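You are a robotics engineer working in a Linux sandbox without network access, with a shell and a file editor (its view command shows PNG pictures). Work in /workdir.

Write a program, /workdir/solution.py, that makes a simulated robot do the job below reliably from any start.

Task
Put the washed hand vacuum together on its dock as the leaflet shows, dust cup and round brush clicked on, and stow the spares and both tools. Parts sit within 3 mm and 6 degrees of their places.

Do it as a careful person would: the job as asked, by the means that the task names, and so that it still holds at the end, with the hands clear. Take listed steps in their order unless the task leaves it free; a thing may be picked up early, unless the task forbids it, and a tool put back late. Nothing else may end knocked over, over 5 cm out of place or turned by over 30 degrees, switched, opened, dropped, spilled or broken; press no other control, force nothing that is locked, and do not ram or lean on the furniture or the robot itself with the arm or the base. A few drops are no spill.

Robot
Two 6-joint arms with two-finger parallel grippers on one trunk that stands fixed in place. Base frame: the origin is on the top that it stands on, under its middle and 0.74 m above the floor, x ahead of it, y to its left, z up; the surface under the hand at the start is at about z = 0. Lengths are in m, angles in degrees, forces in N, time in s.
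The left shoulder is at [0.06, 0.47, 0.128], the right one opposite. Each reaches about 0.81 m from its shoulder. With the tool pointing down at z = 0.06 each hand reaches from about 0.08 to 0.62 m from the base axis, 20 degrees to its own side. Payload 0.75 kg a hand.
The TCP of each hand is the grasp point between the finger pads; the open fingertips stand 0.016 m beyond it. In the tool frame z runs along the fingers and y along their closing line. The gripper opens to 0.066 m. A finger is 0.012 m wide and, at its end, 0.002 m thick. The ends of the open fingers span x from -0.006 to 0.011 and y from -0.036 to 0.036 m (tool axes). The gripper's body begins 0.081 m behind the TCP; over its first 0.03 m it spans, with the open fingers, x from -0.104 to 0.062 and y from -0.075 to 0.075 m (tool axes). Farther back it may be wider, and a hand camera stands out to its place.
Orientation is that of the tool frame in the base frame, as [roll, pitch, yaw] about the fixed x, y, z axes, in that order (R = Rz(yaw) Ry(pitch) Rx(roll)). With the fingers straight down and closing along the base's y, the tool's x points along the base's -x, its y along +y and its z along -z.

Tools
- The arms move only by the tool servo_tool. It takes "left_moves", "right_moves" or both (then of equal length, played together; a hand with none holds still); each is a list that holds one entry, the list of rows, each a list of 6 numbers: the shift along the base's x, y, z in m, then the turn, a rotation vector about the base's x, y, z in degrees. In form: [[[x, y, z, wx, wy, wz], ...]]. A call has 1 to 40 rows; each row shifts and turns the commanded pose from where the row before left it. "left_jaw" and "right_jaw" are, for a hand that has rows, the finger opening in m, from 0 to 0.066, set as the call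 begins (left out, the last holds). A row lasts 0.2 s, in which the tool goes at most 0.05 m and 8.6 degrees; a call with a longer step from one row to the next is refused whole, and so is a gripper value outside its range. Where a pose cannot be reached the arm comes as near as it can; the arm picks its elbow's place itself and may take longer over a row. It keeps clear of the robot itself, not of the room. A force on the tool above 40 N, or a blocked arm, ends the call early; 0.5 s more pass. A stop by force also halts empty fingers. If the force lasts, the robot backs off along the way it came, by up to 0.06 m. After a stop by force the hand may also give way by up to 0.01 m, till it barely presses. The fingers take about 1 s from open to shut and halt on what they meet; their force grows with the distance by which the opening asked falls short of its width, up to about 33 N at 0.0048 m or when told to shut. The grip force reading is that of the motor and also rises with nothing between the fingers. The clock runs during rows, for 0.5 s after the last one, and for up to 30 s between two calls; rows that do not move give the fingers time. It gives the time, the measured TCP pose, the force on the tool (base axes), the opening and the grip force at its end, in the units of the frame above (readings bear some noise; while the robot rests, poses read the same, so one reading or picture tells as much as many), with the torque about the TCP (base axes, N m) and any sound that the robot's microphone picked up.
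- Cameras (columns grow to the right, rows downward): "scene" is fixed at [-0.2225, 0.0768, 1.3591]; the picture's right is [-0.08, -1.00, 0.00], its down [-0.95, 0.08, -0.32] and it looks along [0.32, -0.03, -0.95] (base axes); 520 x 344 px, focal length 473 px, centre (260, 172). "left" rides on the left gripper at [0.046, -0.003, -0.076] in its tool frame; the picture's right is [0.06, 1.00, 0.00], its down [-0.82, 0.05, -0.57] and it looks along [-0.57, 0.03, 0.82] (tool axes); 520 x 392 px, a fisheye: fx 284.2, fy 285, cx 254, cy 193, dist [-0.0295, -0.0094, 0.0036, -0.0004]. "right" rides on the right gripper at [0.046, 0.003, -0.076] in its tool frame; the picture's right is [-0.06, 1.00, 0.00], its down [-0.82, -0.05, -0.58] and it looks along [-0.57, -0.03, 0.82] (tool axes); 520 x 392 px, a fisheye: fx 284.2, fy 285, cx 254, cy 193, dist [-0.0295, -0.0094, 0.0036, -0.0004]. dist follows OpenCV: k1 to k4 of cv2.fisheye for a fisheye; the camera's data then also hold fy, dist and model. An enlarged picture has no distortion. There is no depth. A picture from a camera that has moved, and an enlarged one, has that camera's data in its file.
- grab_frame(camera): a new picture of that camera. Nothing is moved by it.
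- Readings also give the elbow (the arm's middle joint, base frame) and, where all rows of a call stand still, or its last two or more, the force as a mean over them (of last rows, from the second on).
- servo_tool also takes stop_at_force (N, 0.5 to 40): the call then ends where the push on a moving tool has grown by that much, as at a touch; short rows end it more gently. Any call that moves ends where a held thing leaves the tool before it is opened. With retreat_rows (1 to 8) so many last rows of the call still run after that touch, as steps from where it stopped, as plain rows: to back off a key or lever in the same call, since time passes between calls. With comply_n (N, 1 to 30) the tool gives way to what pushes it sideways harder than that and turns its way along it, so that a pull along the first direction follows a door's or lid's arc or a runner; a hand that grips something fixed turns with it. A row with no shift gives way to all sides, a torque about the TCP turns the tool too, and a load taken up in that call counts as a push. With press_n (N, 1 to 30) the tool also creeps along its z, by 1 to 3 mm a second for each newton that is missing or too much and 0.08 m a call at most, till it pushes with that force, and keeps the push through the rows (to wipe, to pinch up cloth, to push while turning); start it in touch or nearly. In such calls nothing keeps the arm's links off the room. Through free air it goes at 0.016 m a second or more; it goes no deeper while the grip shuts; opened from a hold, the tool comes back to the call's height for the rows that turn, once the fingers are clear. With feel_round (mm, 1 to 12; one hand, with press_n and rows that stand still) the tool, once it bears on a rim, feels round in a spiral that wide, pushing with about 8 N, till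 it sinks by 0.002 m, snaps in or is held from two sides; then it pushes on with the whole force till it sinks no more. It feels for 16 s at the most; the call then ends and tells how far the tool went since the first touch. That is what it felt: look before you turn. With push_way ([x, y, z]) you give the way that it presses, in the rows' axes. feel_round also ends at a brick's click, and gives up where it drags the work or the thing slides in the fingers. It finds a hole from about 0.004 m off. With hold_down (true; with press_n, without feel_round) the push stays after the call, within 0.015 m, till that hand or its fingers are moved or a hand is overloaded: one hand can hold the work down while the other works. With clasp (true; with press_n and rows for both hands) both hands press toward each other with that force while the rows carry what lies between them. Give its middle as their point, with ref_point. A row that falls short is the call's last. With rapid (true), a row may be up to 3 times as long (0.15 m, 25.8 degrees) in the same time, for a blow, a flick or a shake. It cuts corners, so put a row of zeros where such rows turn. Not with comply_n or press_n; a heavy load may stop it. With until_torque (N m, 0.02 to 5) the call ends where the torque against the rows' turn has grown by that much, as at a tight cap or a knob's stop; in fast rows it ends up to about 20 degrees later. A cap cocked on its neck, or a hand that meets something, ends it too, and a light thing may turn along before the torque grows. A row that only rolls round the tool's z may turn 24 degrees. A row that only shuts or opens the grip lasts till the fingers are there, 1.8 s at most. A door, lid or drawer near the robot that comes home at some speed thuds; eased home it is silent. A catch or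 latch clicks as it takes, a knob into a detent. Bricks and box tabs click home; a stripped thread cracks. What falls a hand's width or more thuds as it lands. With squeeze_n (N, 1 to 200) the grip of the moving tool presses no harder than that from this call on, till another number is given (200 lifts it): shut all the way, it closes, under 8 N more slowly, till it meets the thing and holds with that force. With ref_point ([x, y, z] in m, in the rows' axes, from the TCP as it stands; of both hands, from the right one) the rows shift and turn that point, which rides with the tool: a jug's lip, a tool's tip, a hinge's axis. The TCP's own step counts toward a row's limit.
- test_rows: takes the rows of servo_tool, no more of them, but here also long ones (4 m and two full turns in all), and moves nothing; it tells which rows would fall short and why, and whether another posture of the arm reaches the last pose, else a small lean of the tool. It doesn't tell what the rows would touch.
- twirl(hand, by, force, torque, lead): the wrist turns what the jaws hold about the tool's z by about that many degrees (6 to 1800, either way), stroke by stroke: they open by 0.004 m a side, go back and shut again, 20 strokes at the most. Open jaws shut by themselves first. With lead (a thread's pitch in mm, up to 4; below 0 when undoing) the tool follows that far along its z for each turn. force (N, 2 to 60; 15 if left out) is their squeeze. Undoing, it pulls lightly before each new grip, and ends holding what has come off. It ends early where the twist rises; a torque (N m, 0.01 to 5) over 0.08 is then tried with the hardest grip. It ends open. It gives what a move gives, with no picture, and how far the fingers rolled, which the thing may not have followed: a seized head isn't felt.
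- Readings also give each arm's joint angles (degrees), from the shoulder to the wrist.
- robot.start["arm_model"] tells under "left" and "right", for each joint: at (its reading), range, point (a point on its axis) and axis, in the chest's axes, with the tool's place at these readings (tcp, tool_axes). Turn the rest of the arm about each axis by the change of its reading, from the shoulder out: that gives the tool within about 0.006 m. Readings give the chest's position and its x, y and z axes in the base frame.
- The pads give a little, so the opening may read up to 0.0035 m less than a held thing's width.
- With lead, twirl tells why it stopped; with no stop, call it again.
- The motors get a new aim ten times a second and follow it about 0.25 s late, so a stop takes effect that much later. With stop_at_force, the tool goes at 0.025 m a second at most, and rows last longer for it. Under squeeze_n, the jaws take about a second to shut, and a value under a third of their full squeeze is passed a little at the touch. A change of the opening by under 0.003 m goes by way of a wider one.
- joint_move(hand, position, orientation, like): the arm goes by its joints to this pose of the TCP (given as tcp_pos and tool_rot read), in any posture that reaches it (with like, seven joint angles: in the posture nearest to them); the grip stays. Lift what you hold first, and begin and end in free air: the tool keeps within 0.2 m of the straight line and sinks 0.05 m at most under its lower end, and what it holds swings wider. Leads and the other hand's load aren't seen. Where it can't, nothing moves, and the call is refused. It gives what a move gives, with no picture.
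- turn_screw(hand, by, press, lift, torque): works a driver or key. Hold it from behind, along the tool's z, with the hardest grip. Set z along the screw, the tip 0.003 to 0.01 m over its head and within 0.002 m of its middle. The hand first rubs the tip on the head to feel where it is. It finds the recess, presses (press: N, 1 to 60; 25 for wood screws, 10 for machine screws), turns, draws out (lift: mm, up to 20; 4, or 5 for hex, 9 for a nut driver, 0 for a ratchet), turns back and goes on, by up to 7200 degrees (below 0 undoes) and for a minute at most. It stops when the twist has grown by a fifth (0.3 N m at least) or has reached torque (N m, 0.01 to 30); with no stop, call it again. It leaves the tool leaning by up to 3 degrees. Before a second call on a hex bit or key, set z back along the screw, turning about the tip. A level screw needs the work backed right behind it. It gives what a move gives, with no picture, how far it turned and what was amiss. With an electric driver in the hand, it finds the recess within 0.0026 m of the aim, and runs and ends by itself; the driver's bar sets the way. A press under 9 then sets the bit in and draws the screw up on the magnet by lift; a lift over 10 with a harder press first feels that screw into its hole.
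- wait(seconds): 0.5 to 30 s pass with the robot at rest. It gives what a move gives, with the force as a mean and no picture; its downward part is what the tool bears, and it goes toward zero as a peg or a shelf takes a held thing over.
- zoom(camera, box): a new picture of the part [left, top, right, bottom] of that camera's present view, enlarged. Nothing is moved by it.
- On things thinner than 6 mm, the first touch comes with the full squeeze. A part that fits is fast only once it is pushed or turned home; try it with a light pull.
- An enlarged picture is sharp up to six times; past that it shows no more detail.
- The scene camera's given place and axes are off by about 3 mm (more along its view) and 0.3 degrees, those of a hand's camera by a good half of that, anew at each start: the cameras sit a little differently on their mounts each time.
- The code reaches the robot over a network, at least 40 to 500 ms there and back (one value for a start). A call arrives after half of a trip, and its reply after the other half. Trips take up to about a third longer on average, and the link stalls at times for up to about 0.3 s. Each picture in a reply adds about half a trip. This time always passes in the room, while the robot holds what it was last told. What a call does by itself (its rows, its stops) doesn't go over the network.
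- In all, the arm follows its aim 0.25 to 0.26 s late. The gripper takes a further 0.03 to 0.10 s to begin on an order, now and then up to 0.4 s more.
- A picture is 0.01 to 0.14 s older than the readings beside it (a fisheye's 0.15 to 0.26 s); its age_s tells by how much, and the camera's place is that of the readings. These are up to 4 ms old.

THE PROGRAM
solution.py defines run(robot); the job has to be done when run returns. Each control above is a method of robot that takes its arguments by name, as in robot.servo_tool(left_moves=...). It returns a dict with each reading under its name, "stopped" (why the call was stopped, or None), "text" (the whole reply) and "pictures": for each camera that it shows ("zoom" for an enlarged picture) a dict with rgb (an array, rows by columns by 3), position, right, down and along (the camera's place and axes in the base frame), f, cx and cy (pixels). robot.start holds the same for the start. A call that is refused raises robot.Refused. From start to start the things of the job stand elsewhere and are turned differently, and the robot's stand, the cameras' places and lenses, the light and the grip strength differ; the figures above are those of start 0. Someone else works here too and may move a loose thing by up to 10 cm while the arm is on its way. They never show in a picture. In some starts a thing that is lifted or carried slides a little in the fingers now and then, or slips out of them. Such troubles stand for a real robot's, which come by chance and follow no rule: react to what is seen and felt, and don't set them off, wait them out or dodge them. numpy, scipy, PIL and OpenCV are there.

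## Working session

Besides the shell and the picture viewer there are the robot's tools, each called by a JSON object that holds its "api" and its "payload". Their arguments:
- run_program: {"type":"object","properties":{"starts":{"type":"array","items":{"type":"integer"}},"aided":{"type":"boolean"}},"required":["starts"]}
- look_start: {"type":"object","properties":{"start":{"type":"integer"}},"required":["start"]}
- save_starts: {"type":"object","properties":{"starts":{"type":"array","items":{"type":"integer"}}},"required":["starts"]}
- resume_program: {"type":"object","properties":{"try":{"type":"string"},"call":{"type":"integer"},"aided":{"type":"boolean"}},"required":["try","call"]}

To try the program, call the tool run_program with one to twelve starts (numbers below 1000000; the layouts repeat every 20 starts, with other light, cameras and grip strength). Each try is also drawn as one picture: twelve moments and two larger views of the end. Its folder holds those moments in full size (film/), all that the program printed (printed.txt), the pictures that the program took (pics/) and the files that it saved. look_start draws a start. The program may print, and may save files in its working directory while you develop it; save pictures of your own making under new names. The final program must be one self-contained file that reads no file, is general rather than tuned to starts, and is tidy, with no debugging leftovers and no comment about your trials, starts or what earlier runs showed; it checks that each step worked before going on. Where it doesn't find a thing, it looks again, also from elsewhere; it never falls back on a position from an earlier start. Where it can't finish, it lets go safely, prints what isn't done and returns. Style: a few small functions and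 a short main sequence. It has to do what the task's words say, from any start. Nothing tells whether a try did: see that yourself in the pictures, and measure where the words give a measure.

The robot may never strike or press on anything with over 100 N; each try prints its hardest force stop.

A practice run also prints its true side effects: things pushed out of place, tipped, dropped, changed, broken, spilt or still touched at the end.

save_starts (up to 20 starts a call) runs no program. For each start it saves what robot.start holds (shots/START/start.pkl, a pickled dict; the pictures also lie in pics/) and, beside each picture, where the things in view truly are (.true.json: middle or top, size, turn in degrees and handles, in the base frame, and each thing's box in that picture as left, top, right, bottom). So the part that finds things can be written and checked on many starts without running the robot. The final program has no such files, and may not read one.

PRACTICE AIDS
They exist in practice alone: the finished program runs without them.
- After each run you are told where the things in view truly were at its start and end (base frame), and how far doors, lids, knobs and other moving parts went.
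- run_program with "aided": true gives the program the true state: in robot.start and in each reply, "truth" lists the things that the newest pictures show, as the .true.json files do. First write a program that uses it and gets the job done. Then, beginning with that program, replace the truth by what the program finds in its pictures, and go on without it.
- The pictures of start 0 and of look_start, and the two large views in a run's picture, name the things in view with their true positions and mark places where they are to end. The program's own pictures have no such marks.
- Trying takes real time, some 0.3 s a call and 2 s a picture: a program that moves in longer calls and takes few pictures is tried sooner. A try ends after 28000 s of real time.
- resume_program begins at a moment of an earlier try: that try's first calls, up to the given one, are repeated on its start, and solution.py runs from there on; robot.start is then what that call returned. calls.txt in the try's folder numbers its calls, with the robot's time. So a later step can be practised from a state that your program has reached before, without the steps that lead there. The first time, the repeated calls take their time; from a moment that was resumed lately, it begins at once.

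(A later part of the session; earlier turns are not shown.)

{"api": "run_program", "payload": {"starts": [7], "aided": true}}

```text
start 7: the program ran to its end; ended at 3 s after 2 calls; force stops 0; side effects: none; picture: runs/002_start7/film.png
truly, at the start (base frame, m): charging dock middle [0.345, 0.02, 0.026], turned -91.0 degrees; motor unit middle [0.477, 0.181, 0.067], turned -154.0 degrees; scent disc middle [0.384, 0.269, 0.006], turned -24.0 degrees; pleated filter middle [0.264, 0.256, 0.028], turned -69.0 degrees; mesh guard middle [0.164, 0.089, 0.026], turned 160.0 degrees; spare battery middle [0.222, -0.334, 0.031], turned -35.0 degrees; pleated filter middle [0.173, -0.037, 0.028], turned 155.0 degrees; crevice tool middle [0.249, -0.027, 0.058], turned 89.0 degrees; upholstery tool middle [0.384, -0.18, 0.03], turned -13.0 degrees; dust cup middle [0.535, 0.331, 0.053], turned 59.0 degrees; round dusting brush middle [0.399, -0.27, 0.028], turned -89.0 degrees; leaflet middle [0.633, -0.01, 0.133], turned -90.0 degrees
truly, at the end (base frame, m): charging dock middle [0.345, 0.02, 0.026], turned -91.0 degrees; motor unit middle [0.477, 0.181, 0.067], turned -154.0 degrees; scent disc middle [0.384, 0.269, 0.006], turned -24.0 degrees; pleated filter middle [0.264, 0.256, 0.028], turned -69.0 degrees; mesh guard middle [0.164, 0.089, 0.026], turned 160.0 degrees; spare battery middle [0.222, -0.334, 0.031], turned -35.0 degrees; pleated filter middle [0.173, -0.037, 0.028], turned 155.0 degrees; crevice tool middle [0.249, -0.027, 0.058], turned 89.0 degrees; upholstery tool middle [0.384, -0.18, 0.03], turned -13.0 degrees; dust cup middle [0.535, 0.331, 0.053], turned 59.0 degrees; round dusting brush middle [0.399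, -0.27, 0.028], turned -89.0 degrees
right_finger_force: 0.0
right_joint angles: [-17.1, -16.2, 0.0, 97.9, 0.3, 98.7, -17.4]
right_elbow: [0.035, -0.462, 0.4331]
left joints allow a turn about the tool's z of: [150.0, -190.0]
right joints allow a turn about the tool's z of: [190.0, -150.0]
chest position: [-0.0001, 0.0002, 0.1282]
chest axes: [[1.0, 0.0, 0.0], [0.0, 1.0, 0.0], [0.0, 0.0, 1.0]]
dict_keys(['stopped', 'text', 't', 'left_tcp_pos', 'left_tool_rot', 'left_wrist_force', 'left_wrist_torque', 'left_opening', 'left_finger_force', 'left_joint angles', 'left_elbow', 'right_tcp_pos', 'right_tool_rot', 'right_wrist_force', 'right_wrist_torque', 'right_opening', 'right_finger_force', 'right_joint angles', 'right_elbow', "left joints allow a turn about the tool's z of", "right joints allow a turn about the tool's z of", 'chest position', 'chest axes', 'truth', 'pictures']) dict_keys([])
taken dict_keys(['stopped', 'text', 'taken', 'truth', 'pictures'])
[{'name': 'charging dock', 'centre': [0.345, 0.02, 0.026], 'size': [0.3, 0.11, 0.052], 'yaw': -91.0, 'tilt': 0, 'foot_top_z': [0.0, 0.052]}, {'name': 'motor unit', 'centre': [0.477, 0.181, 0.067], 'size': [0.054, 0.054, 0.133], 'yaw': -154.0, 'tilt': 0, 'foot_top_z': [0.0, 0.133]}, {'name': 'scent disc', 'centre': [0.384, 0.269, 0.006], 'size': [0.025, 0.025, 0.012], 'yaw': -24.0, 'tilt': 0, 'foot_top_z': [0.0, 0.012]}, {'name': 'pleated filter', 'centre': [0.264, 0.256, 0.028], 'size': [0.03, 0.03, 0.055], 'yaw': -69.0, 'tilt': 0, 'foot_top_z': [0.0, 0.055]}, {'name': 'mesh guard', 'centre': [0.164, 0.089, 0.026], 'size': [0.039, 0.039, 0.052], 'yaw': 160.0, 'tilt': 0, 'foot_top_z': [0.0, 0.052]}, {'name': 'spare battery', 'centre': [0.222, -0.334, 0.031], 'size': [0.04, 0.03, 0.062], 'yaw': -35.0, 'tilt': 0, 'foot_top_z':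 [0.0, 0.062]}, {'name': 'pleated filter', 'centre': [0.173, -0.037, 0.028], 'size': [0.03, 0.03, 0.055], 'yaw': 155.0, 'tilt': 0, 'foot_top_z': [0.0, 0.055]}, {'name': 'crevice tool', 'centre': [0.249, -0.027, 0.058], 'size': [0.031, 0.031, 0.115], 'yaw': 89.0, 'tilt': 0, 'foot_top_z': [0.0, 0.115]}, {'name': 'upholstery tool', 'centre': [0.384, -0.18, 0.03], 'size': [0.031, 0.056, 0.06], 'yaw': -13.0, 'tilt': 0, 'foot_top_z': [0.0, 0.06]}, {'name': 'dust cup', 'centre': [0.535, 0.331, 0.053], 'size': [0.054, 0.054, 0.105], 'yaw': 59.0, 'tilt': 0, 'foot_top_z': [0.0, 0.105]}, {'name': 'round dusting brush', 'centre': [0.399, -0.27, 0.028], 'size': [0.044, 0.044, 0.056], 'yaw': -89.0, 'tilt': 0, 'foot_top_z': [0.0, 0.056]}]
```

```bash
cd /workdir; ls -R runs | head -50; head -c 1500 runs/002_start7/printed.txt; cat runs/002_start7/calls.txt
cat > solution.py <<'E'
import numpy as np, cv2
def proj(c,p):
    d=np.array(p)-c['position']; z=d@c['along']
    return np.array([c['cx']+c['f']*(d@c['right'])/z, c['cy']+c['f']*(d@c['down'])/z])
def run(robot):
    r=robot.servo_tool(left_moves=[[[-0.0,0.045,0.005,0,0,0]]*10],right_moves=[[[0,-0.04,0.005,0,0,0]]*10])
    r=robot.grab_frame(camera='scene')
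    c=r['pictures']['scene']
    def Z(name,p,h):
        u=proj(c,p)
        box=[int(max(0,u[0]-h)),int(max(0,u[1]-h)),int(min(520,u[0]+h)),int(min(344,u[1]+h))]
        z=robot.zoom(camera='scene',box=box)
        print(name,box,z['text'],{k:(v.shape if k=='rgb' else v) for k,v in z['pictures']['zoom'].items()})
        cv2.imwrite(name.replace(' ','_')+'.png',z['pictures']['zoom']['rgb'][...,::-1])
    for t in r['truth']:
        Z(t['name'],t['centre'],70 if 'dock' in t['name'] else 25)
    Z('leaf',[0.63,-0.01,0.13],100)
    for i,y in enumerate((0.13,0,-0.14)):
        for j,(x,z) in enumerate(((0.67,0.2),(0.58,0.07))):
            Z(f'leaf{j}{i}',[x,y,z],45)
E
```

```text
runs:
002_start7

runs/002_start7:
calls.txt
film
film.png
pics
printed.txt
solution.py

runs/002_start7/film:
00_0s.png
01_0s.png
02_0s.png
03_3s.png
04_3s.png
05_3s.png
06_3s.png
07_3s.png
08_3s.png
09_3s.png
10_3s.png
11_3s.png

runs/002_start7/pics:
000_left.json
000_left.png
000_right.json
000_right.png
000_scene.json
000_scene.png
002_scene.json
002_scene.png
['Refused', 'start']
t: 2.7
left_tcp_pos: [0.3352, 0.555, 0.3095]
left_tool_rot: [-179.4, -0.3, 179.8]
left_wrist_force: [-5.8, -1.6, -6.2]
left_wrist_torque: [0.0, -0.18, 0.01]
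left_opening: 0.066
left_finger_force: 0.0
left_joint angles: [-17.5, -11.3, 0.0, 86.8, 0.5, 105.1, -17.6]
left_elbow: [0.06, 0.4698, 0.4339]
right_tcp_pos: [0.3174, -0.5481, 0.276]
right_tool_rot: [179.5, -0.3, -179.8]
right_wrist_force: [-5.6, 1.9, -5.9]
right_wrist_torque: [-0.02, -0.17, -0.04]
right_opening: 0.066
right_finger_force: 0.0
right_joint angles: [-17.1, -16.2, 0.0, 97.9, 0.3, 98.7, -17.4]
right_elbow: [0.035, -0.462, 0.4331]
left joints allow a turn about the tool's z of: [150.0, -190.0]
right joints allow a turn about the tool's z of: [190.0, -150.0]
chest position: [-0.0001, 0.0002, 0.1282]
chest axes: [[1.0, 0.0, 0.0], [0.0, 1.0, 0.0], [0.0, 0.0, 1.0]]
dict_keys(['stopped', 'text', 't', 'left_tcp_pos', 'left_tool_rot', 'left_wrist_force', 'left_wrist_torque', 'left_opening', 'left_finger_force', 'left_joint angles', 'left_elbow', 'right_tcp_pos', 'right_tool_rot', 'right_wrist_force', 'right_wrist_torque', 'right_opening', 'right_finger_force', 'right_joint angles', 'right_elbow', "left joints allow a turn about the tool's z of", "right joints allow a turn about the tool's z of", 'chest position', 'chest axes', 'truth', 'pictures']) dict_keys([])
taken dict_keys(['stopped', 'text', 'taken', 'truth', 'pictures'])
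[{'name': 'charging dock', 'centre': [0.345, 0.02, 0.026], 'size': [0.31 2.7 s servo_tool
2 3.1 s grab_frame
```

{"api": "run_program", "payload": {"starts": [7], "aided": true}}

```text
start 7: the program ran to its end; ended at 14 s after 20 calls; force stops 0; side effects: none; picture: runs/003_start7/film.png
truly, at the start (base frame, m): charging dock middle [0.345, 0.02, 0.026], turned -91.0 degrees; motor unit middle [0.477, 0.181, 0.067], turned -154.0 degrees; scent disc middle [0.384, 0.269, 0.006], turned -24.0 degrees; pleated filter middle [0.264, 0.256, 0.028], turned -69.0 degrees; mesh guard middle [0.164, 0.089, 0.026], turned 160.0 degrees; spare battery middle [0.222, -0.334, 0.031], turned -35.0 degrees; pleated filter middle [0.173, -0.037, 0.028], turned 155.0 degrees; crevice tool middle [0.249, -0.027, 0.058], turned 89.0 degrees; upholstery tool middle [0.384, -0.18, 0.03], turned -13.0 degrees; dust cup middle [0.535, 0.331, 0.053], turned 59.0 degrees; round dusting brush middle [0.399, -0.27, 0.028], turned -89.0 degrees; leaflet middle [0.633, -0.01, 0.133], turned -90.0 degrees
truly, at the end (base frame, m): charging dock middle [0.345, 0.02, 0.026], turned -91.0 degrees; motor unit middle [0.477, 0.181, 0.067], turned -154.0 degrees; scent disc middle [0.384, 0.269, 0.006], turned -24.0 degrees; pleated filter middle [0.264, 0.256, 0.028], turned -69.0 degrees; mesh guard middle [0.164, 0.089, 0.026], turned 160.0 degrees; spare battery middle [0.222, -0.334, 0.031], turned -35.0 degrees; pleated filter middle [0.173, -0.037, 0.028], turned 155.0 degrees; crevice tool middle [0.249, -0.027, 0.058], turned 89.0 degrees; upholstery tool middle [0.384, -0.18, 0.03], turned -13.0 degrees; dust cup middle [0.535, 0.331, 0.053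], turned 59.0 degrees; round dusting brush middle [0.399, -0.27, 0.028], turned -89.0 degrees
   ]), 'down': array([-0.735 , -0.6104, -0.2953]), 'along': array([ 0.2272,  0.1887, -0.9554]), 'f': 2710.0, 'cx': -489.9, 'cy': -172.0, 'age_s': 0.101, 'rgb': (344, 520, 3)}
leaf [249, 0, 449, 191] 1.80 times; it has an f, cx and cy of its own {'position': array([ 0.0644, -0.1597,  1.0979]), 'right': array([ 0.6389, -0.7693,  0.    ]), 'down': array([-0.735 , -0.6104, -0.2953]), 'along': array([ 0.2272,  0.1887, -0.9554]), 'f': 709.4, 'cx': 99.7, 'cy': 309.8, 'age_s': 0.044, 'rgb': (344, 520, 3)}
leaf00 [276, 0, 366, 83] 4.14 times; it has an f, cx and cy of its own {'position': array([ 0.0644, -0.1597,  1.0979]), 'right': array([ 0.6389, -0.7693,  0.    ]), 'down': array([-0.735 , -0.6104, -0.2953]), 'along': array([ 0.2272,  0.1887, -0.9554]), 'f': 1632.6, 'cx': 7.2, 'cy': 712.9, 'age_s': 0.055, 'rgb': (344, 520, 3)}
leaf10 [251, 40, 341, 130] 3.82 times; it has an f, cx and cy of its own {'position': array([ 0.0644, -0.1597,  1.0979]), 'right': array([ 0.6389, -0.7693,  0.    ]), 'down': array([-0.735 , -0.6104, -0.2953]), 'along': array([ 0.2272,  0.1887, -0.9554]), 'f': 1505.6, 'cx': 122.4, 'cy': 504.5, 'age_s': 0.072, 'rgb': (344, 520, 3)}
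leaf01 [316, 20, 406, 110] 3.82 times; it has an f, cx and cy of its own {'position': array([ 0.0644, -0.1597,  1.0979]), 'right': array([ 0.6389, -0.7693,  0.    ]), 'down': array([-0.735 , -0.6104, -0.2953]), 'along': array([ 0.2272,  0.1887, -0.9554]), 'f': 1505.6, 'cx': -126.0, 'cy': 581.0, 'age_s': 0.062, 'rgb': (344, 520, 3)}
leaf11 [287, 66, 377, 156] 3.82 times; it has an f, cx and cy of its own {'position': array([ 0.0644, -0.1597,  1.0979]), 'right': array([ 0.6389, -0.7693,  0.    ]), 'down': array([-0.735 , -0.6104, -0.2953]), 'along': array([ 0.2272,  0.1887, -0.9554]), 'f': 1505.6, 'cx': -15.2, 'cy': 405.2, 'age_s': 0.062, 'rgb': (344, 520, 3)}
leaf02 [361, 51, 451, 141] 3.82 times; it has an f, cx and cy of its own {'position': array([ 0.0644, -0.1597,  1.0979]), 'right': array([ 0.6389, -0.7693,  0.    ]), 'down': array([-0.735 , -0.6104, -0.2953]), 'along': array([ 0.2272,  0.1887, -0.9554]), 'f': 1505.6, 'cx': -298.0, 'cy': 462.5, 'age_s': 0.049, 'rgb': (344, 520, 3)}
leaf12 [327, 95, 417, 185] 3.82 times; it has an f, cx and cy of its own {'position': array([ 0.0644, -0.1597,  1.0979]), 'right': array([ 0.6389, -0.7693,  0.    ]), 'down': array([-0.735 , -0.6104, -0.2953]), 'along': array([ 0.2272,  0.1887, -0.9554]), 'f': 1505.6, 'cx': -168.1, 'cy': 294.3, 'age_s': 0.096, 'rgb': (344, 520, 3)}
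```

```bash
cd /workdir; ls runs/003_start7; mkdir -p dev; cat > dev/mont.py <<'E'
import sys,cv2,numpy as np
def mont(ims,cols,out,scale=1):
    ims=[cv2.imread(f) if isinstance(f,str) else f for f in ims]
    h=max(i.shape[0] for i in ims); w=max(i.shape[1] for i in ims)
    ims=[cv2.copyMakeBorder(i,0,h-i.shape[0],0,w-i.shape[1],cv2.BORDER_CONSTANT) for i in ims]
    while len(ims)%cols: ims.append(np.zeros_like(ims[0]))
    m=np.vstack([np.hstack(ims[i:i+cols]) for i in range(0,len(ims),cols)])
    if scale!=1: m=cv2.resize(m,None,fx=scale,fy=scale,interpolation=cv2.INTER_AREA if scale<1 else cv2.INTER_CUBIC)
    cv2.imwrite(out,m)
if __name__=='__main__':
    mont(sys.argv[4:],int(sys.argv[2]),sys.argv[1],float(sys.argv[3]))
E
cd runs/003_start7; python3 ../../dev/mont.py /tmp/m.png 3 1 leaf0?.png leaf1?.png; python3 ../../dev/mont.py /tmp/m2.png 3 1 ch*.png mo*.png sc*.png pl*.png me*.png sp*.png cr*.png up*.png du*.png ro*.png leaf.png
```

```text
calls.txt
charging_dock.png
crevice_tool.png
dust_cup.png
film
film.png
leaf.png
leaf00.png
leaf01.png
leaf02.png
leaf10.png
leaf11.png
leaf12.png
mesh_guard.png
motor_unit.png
pics
pleated_filter.png
printed.txt
round_dusting_brush.png
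scent_disc.png
solution.py
spare_battery.png
upholstery_tool.png
```

View /tmp/m.png

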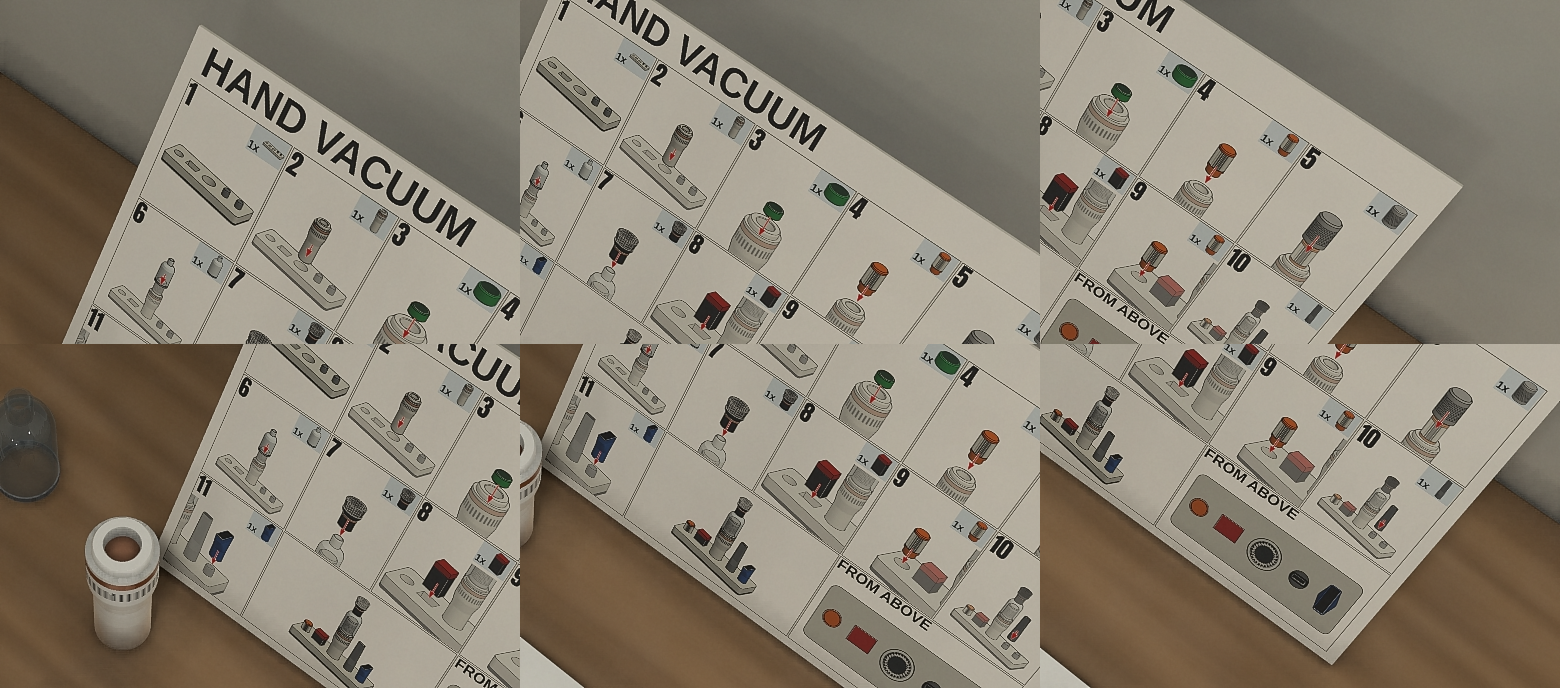

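View /tmp/m2.png

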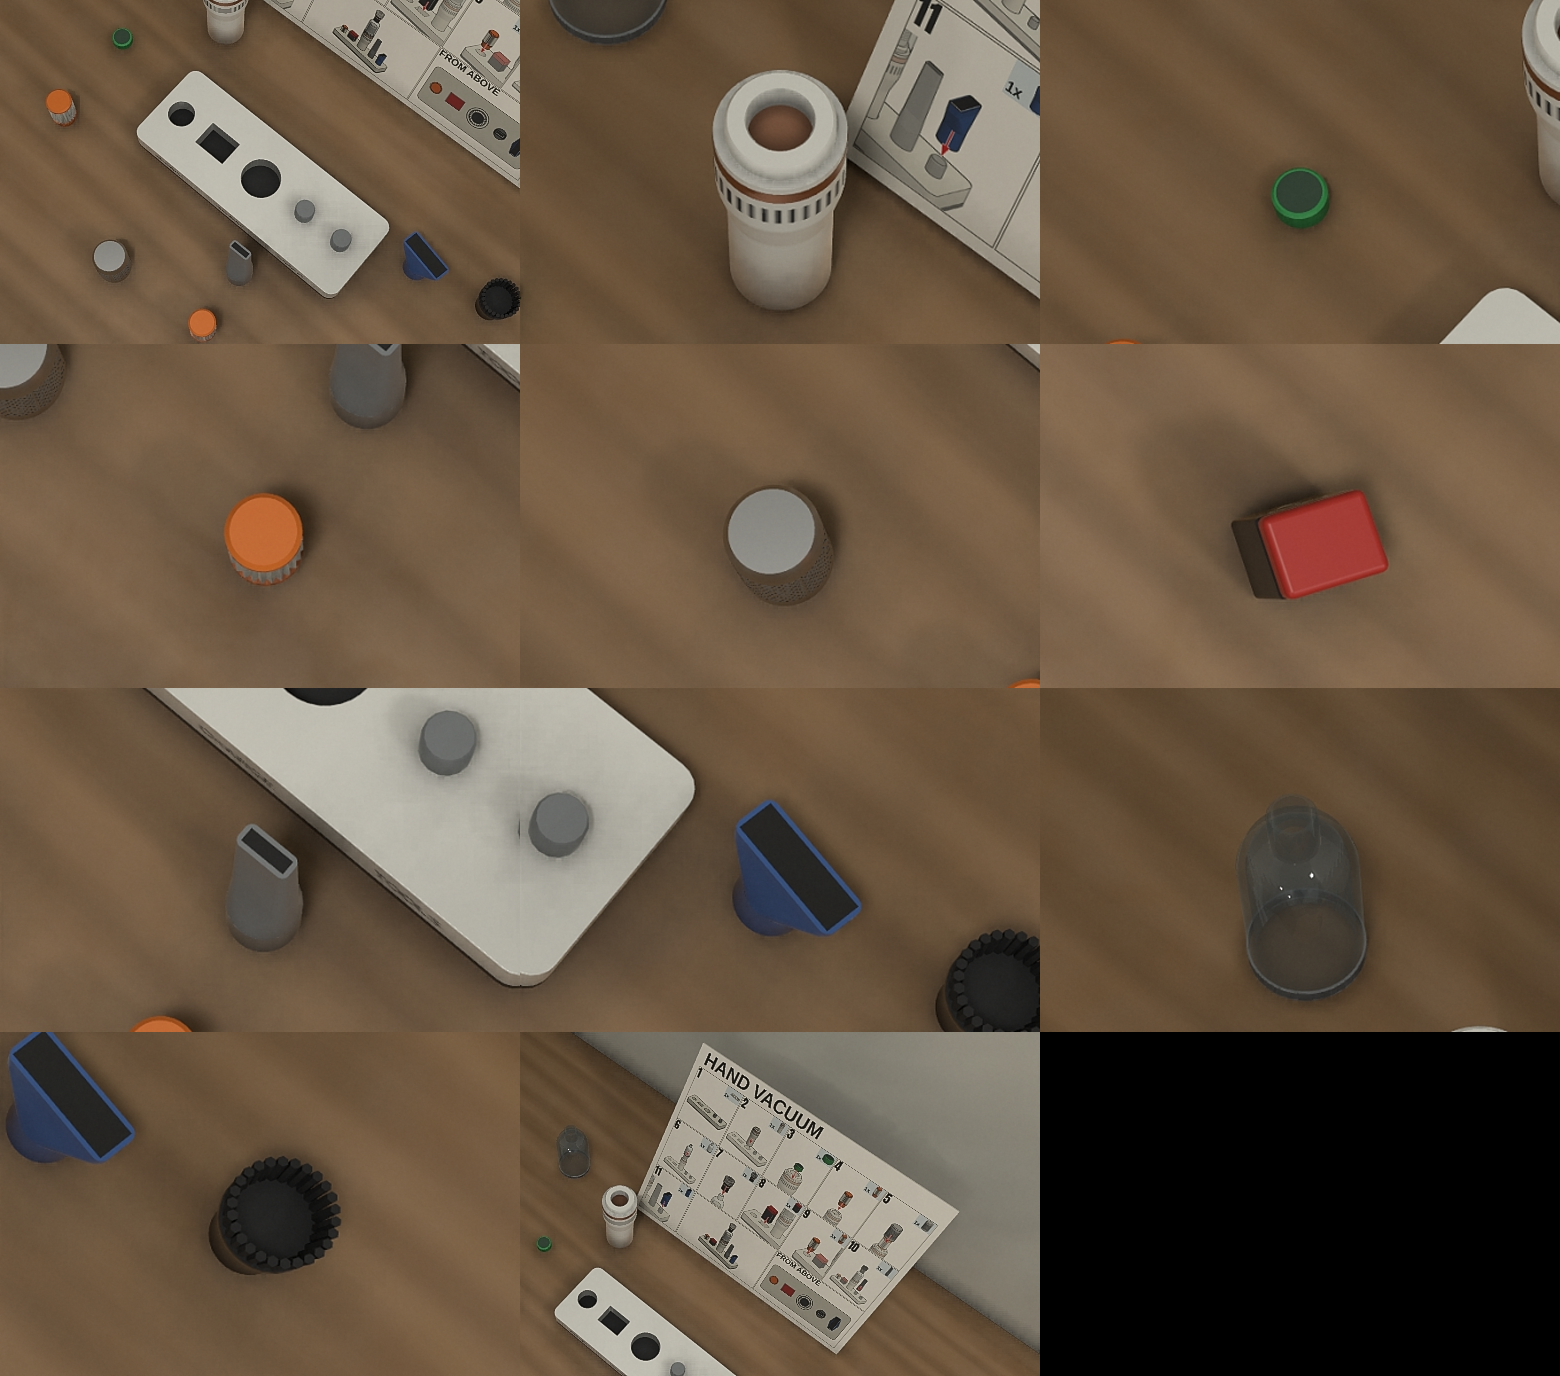

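```bash
cd /workdir; cat > solution.py <<'E'
import numpy as np, cv2, pickle
def proj(c,p):
    d=np.array(p)-c['position']; z=d@c['along']
    return np.array([c['cx']+c['f']*(d@c['right'])/z, c['cy']+c['f']*(d@c['down'])/z])
def run(robot):
    s=robot.start
    dl=(np.array([0.25,0.72,0.3])-s['left_tcp_pos'])/15; dr=(np.array([0.25,-0.72,0.3])-s['right_tcp_pos'])/15
    r=robot.servo_tool(left_moves=[[list(dl)+[0,0,0]]*15],right_moves=[[list(dr)+[0,0,0]]*15])
    r=robot.grab_frame(camera='scene')
    c=r['pictures']['scene']
    out={'scene':c,'truth':r['truth']}
    def Z(name,p,h):
        u=proj(c,p)
        box=[int(max(0,u[0]-h*1.5)),int(max(0,u[1]-h)),int(min(520,u[0]+h*1.5)),int(min(344,u[1]+h))]
        z=robot.zoom(camera='scene',box=box)
        out[name]=z['pictures']['zoom']
        cv2.imwrite(name.replace(' ','_')+'.png',z['pictures']['zoom']['rgb'][...,::-1])
    for i,t in enumerate(r['truth']):
        Z(t['name']+str(i),t['centre'],50 if 'dock' in t['name'] else 28)
    Z('leaf',[0.58,0.02,0.13],90)
    pickle.dump(out,open('out.pkl','wb'))
E
```

```text
(no output)
```

{"api": "run_program", "payload": {"starts": [6,9,4], "aided": true}}

```text
start 6: the program ran to its end; ended at 9 s after 14 calls; force stops 0; side effects: none; picture: runs/004_start6/film.png
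truly, at the start (base frame, m): charging dock middle [0.385, 0.049, 0.026], turned -83.0 degrees; motor unit middle [0.411, 0.429, 0.067], turned -81.0 degrees; scent disc middle [0.217, 0.261, 0.006], turned -89.0 degrees; pleated filter middle [0.43, 0.316, 0.028], turned 50.0 degrees; mesh guard middle [0.253, 0.17, 0.026], turned -54.0 degrees; spare battery middle [0.199, 0.049, 0.031], turned 74.0 degrees; pleated filter middle [0.301, 0.314, 0.028], turned 4.0 degrees; crevice tool middle [0.221, -0.139, 0.058], turned 173.0 degrees; upholstery tool middle [0.307, -0.233, 0.03], turned -29.0 degrees; dust cup middle [0.16, 0.162, 0.053], turned 26.0 degrees; round dusting brush middle [0.244, -0.046, 0.028], turned 80.0 degrees; leaflet middle [0.576, 0.015, 0.133], turned -90.0 degrees
truly, at the end (base frame, m): charging dock middle [0.385, 0.049, 0.026], turned -83.0 degrees; motor unit middle [0.411, 0.429, 0.067], turned -81.0 degrees; scent disc middle [0.217, 0.261, 0.006], turned -89.0 degrees; pleated filter middle [0.43, 0.316, 0.028], turned 50.0 degrees; mesh guard middle [0.253, 0.17, 0.026], turned -54.0 degrees; spare battery middle [0.199, 0.049, 0.031], turned 74.0 degrees; pleated filter middle [0.301, 0.314, 0.028], turned 4.0 degrees; crevice tool middle [0.221, -0.139, 0.058], turned 173.0 degrees; upholstery tool middle [0.307, -0.233, 0.03], turned -29.0 degrees; dust cup middle [0.16, 0.162, 0.053], turned 26.0 degrees; round dusting brush middle [0.244, -0.046, 0.028], turned 80.0 degrees

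start 9: the program ran to its end; ended at 6 s after 14 calls; force stops 0; side effects: none; picture: runs/004_start9/film.png
truly, at the start (base frame, m): charging dock middle [0.239, 0.045, 0.026], turned 90.0 degrees; motor unit middle [0.308, 0.426, 0.067], turned 111.0 degrees; scent disc middle [0.15, 0.254, 0.006], turned -129.0 degrees; pleated filter middle [0.234, 0.331, 0.028], turned 14.0 degrees; mesh guard middle [0.088, 0.243, 0.026], turned 12.0 degrees; spare battery middle [0.116, 0.162, 0.031], turned 56.0 degrees; pleated filter middle [0.355, 0.244, 0.028], turned 124.0 degrees; crevice tool middle [0.356, -0.002, 0.058], turned -96.0 degrees; upholstery tool middle [0.088, 0.02, 0.03], turned 41.0 degrees; dust cup middle [0.006, 0.251, 0.053], turned -29.0 degrees; round dusting brush middle [0.298, -0.18, 0.028], turned 172.0 degrees; leaflet middle [0.52, 0.12, 0.133], turned -92.0 degrees
truly, at the end (base frame, m): charging dock middle [0.239, 0.045, 0.026], turned 90.0 degrees; motor unit middle [0.308, 0.426, 0.067], turned 111.0 degrees; scent disc middle [0.15, 0.254, 0.006], turned -129.0 degrees; pleated filter middle [0.234, 0.331, 0.028], turned 14.0 degrees; mesh guard middle [0.088, 0.243, 0.026], turned 12.0 degrees; spare battery middle [0.116, 0.162, 0.031], turned 56.0 degrees; pleated filter middle [0.355, 0.244, 0.028], turned 124.0 degrees; crevice tool middle [0.356, -0.002, 0.058], turned -96.0 degrees; upholstery tool middle [0.088, 0.02, 0.03], turned 41.0 degrees; dust cup middle [0.006, 0.251, 0.053], turned -29.0 degrees; round dusting brush middle [0.298, -0.18, 0.028], turned 172.0 degrees

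start 4: the program ran to its end; ended at 6 s after 14 calls; force stops 0; side effects: none; picture: runs/004_start4/film.png
truly, at the start (base frame, m): charging dock middle [0.353, 0.026, 0.026], turned 89.0 degrees; motor unit middle [0.199, 0.092, 0.067], turned 23.0 degrees; scent disc middle [0.148, 0.0, 0.006], turned 162.0 degrees; pleated filter middle [0.064, 0.219, 0.028], turned -149.0 degrees; mesh guard middle [0.221, 0.272, 0.026], turned 77.0 degrees; spare battery middle [0.32, -0.203, 0.031], turned 130.0 degrees; pleated filter middle [0.176, -0.13, 0.028], turned -96.0 degrees; crevice tool middle [0.418, -0.183, 0.058], turned -156.0 degrees; upholstery tool middle [0.221, -0.041, 0.03], turned 18.0 degrees; dust cup middle [0.336, 0.23, 0.053], turned -25.0 degrees; round dusting brush middle [0.347, -0.286, 0.028], turned -131.0 degrees; leaflet middle [0.564, 0.016, 0.133], turned -92.0 degrees
truly, at the end (base frame, m): charging dock middle [0.353, 0.026, 0.026], turned 89.0 degrees; motor unit middle [0.199, 0.092, 0.067], turned 23.0 degrees; scent disc middle [0.148, 0.0, 0.006], turned 162.0 degrees; pleated filter middle [0.064, 0.219, 0.028], turned -149.0 degrees; mesh guard middle [0.221, 0.272, 0.026], turned 77.0 degrees; spare battery middle [0.32, -0.203, 0.031], turned 130.0 degrees; pleated filter middle [0.176, -0.13, 0.028], turned -96.0 degrees; crevice tool middle [0.418, -0.183, 0.058], turned -156.0 degrees; upholstery tool middle [0.221, -0.041, 0.03], turned 18.0 degrees; dust cup middle [0.336, 0.23, 0.053], turned -25.0 degrees; round dusting brush middle [0.347, -0.286, 0.028], turned -131.0 degrees
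```

{"api": "look_start", "payload": {"start": 29}}

```text
t: 0.0
left_tcp_pos: [0.2982, 0.3287, 0.3508]
left_tool_rot: [179.7, -0.4, -180.0]
left_wrist_force: [-0.7, 0.8, -0.5]
left_wrist_torque: [0.0, -0.04, -0.03]
left_opening: 0.066
left_finger_force: 0.0
left_joint angles: [30.7, -10.8, 0.0, 77.9, 0.0, 113.4, 30.7]
left_elbow: [0.0621, 0.4691, 0.4341]
right_tcp_pos: [0.396, -0.4702, 0.2047]
right_tool_rot: [-179.9, -0.6, -179.8]
right_wrist_force: [0.8, -0.7, -0.6]
right_wrist_torque: [-0.02, 0.01, -0.01]
right_opening: 0.066
right_finger_force: 0.0
right_joint angles: [0.0, -3.8, 0.0, 99.0, -0.1, 85.4, -0.2]
right_elbow: [0.099, -0.4702, 0.431]
chest position: [0.0, 0.0001, 0.128]
chest axes: [[1.0, 0.0, 0.0], [0.0, 1.0, 0.0], [0.0, 0.0, 1.0]]
pictures: runs/005_start29/pics/000_scene.png, runs/005_start29/pics/000_right.png, runs/005_start29/pics/000_left.png
```

```bash
cd /workdir/runs/004_start6; python3 ../../dev/mont.py /tmp/m2.png 3 1 ch*.png mo*.png sc*.png pl*.png me*.png sp*.png cr*.png up*.png du*.png ro*.png leaf.png; cd ../004_start9;  python3 ../../dev/mont.py /tmp/m.png 3 1 ch*.png mo*.png sc*.png pl*.png me*.png sp*.png cr*.png up*.png du*.png ro*.png leaf.png
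```

```text
(no output)
```

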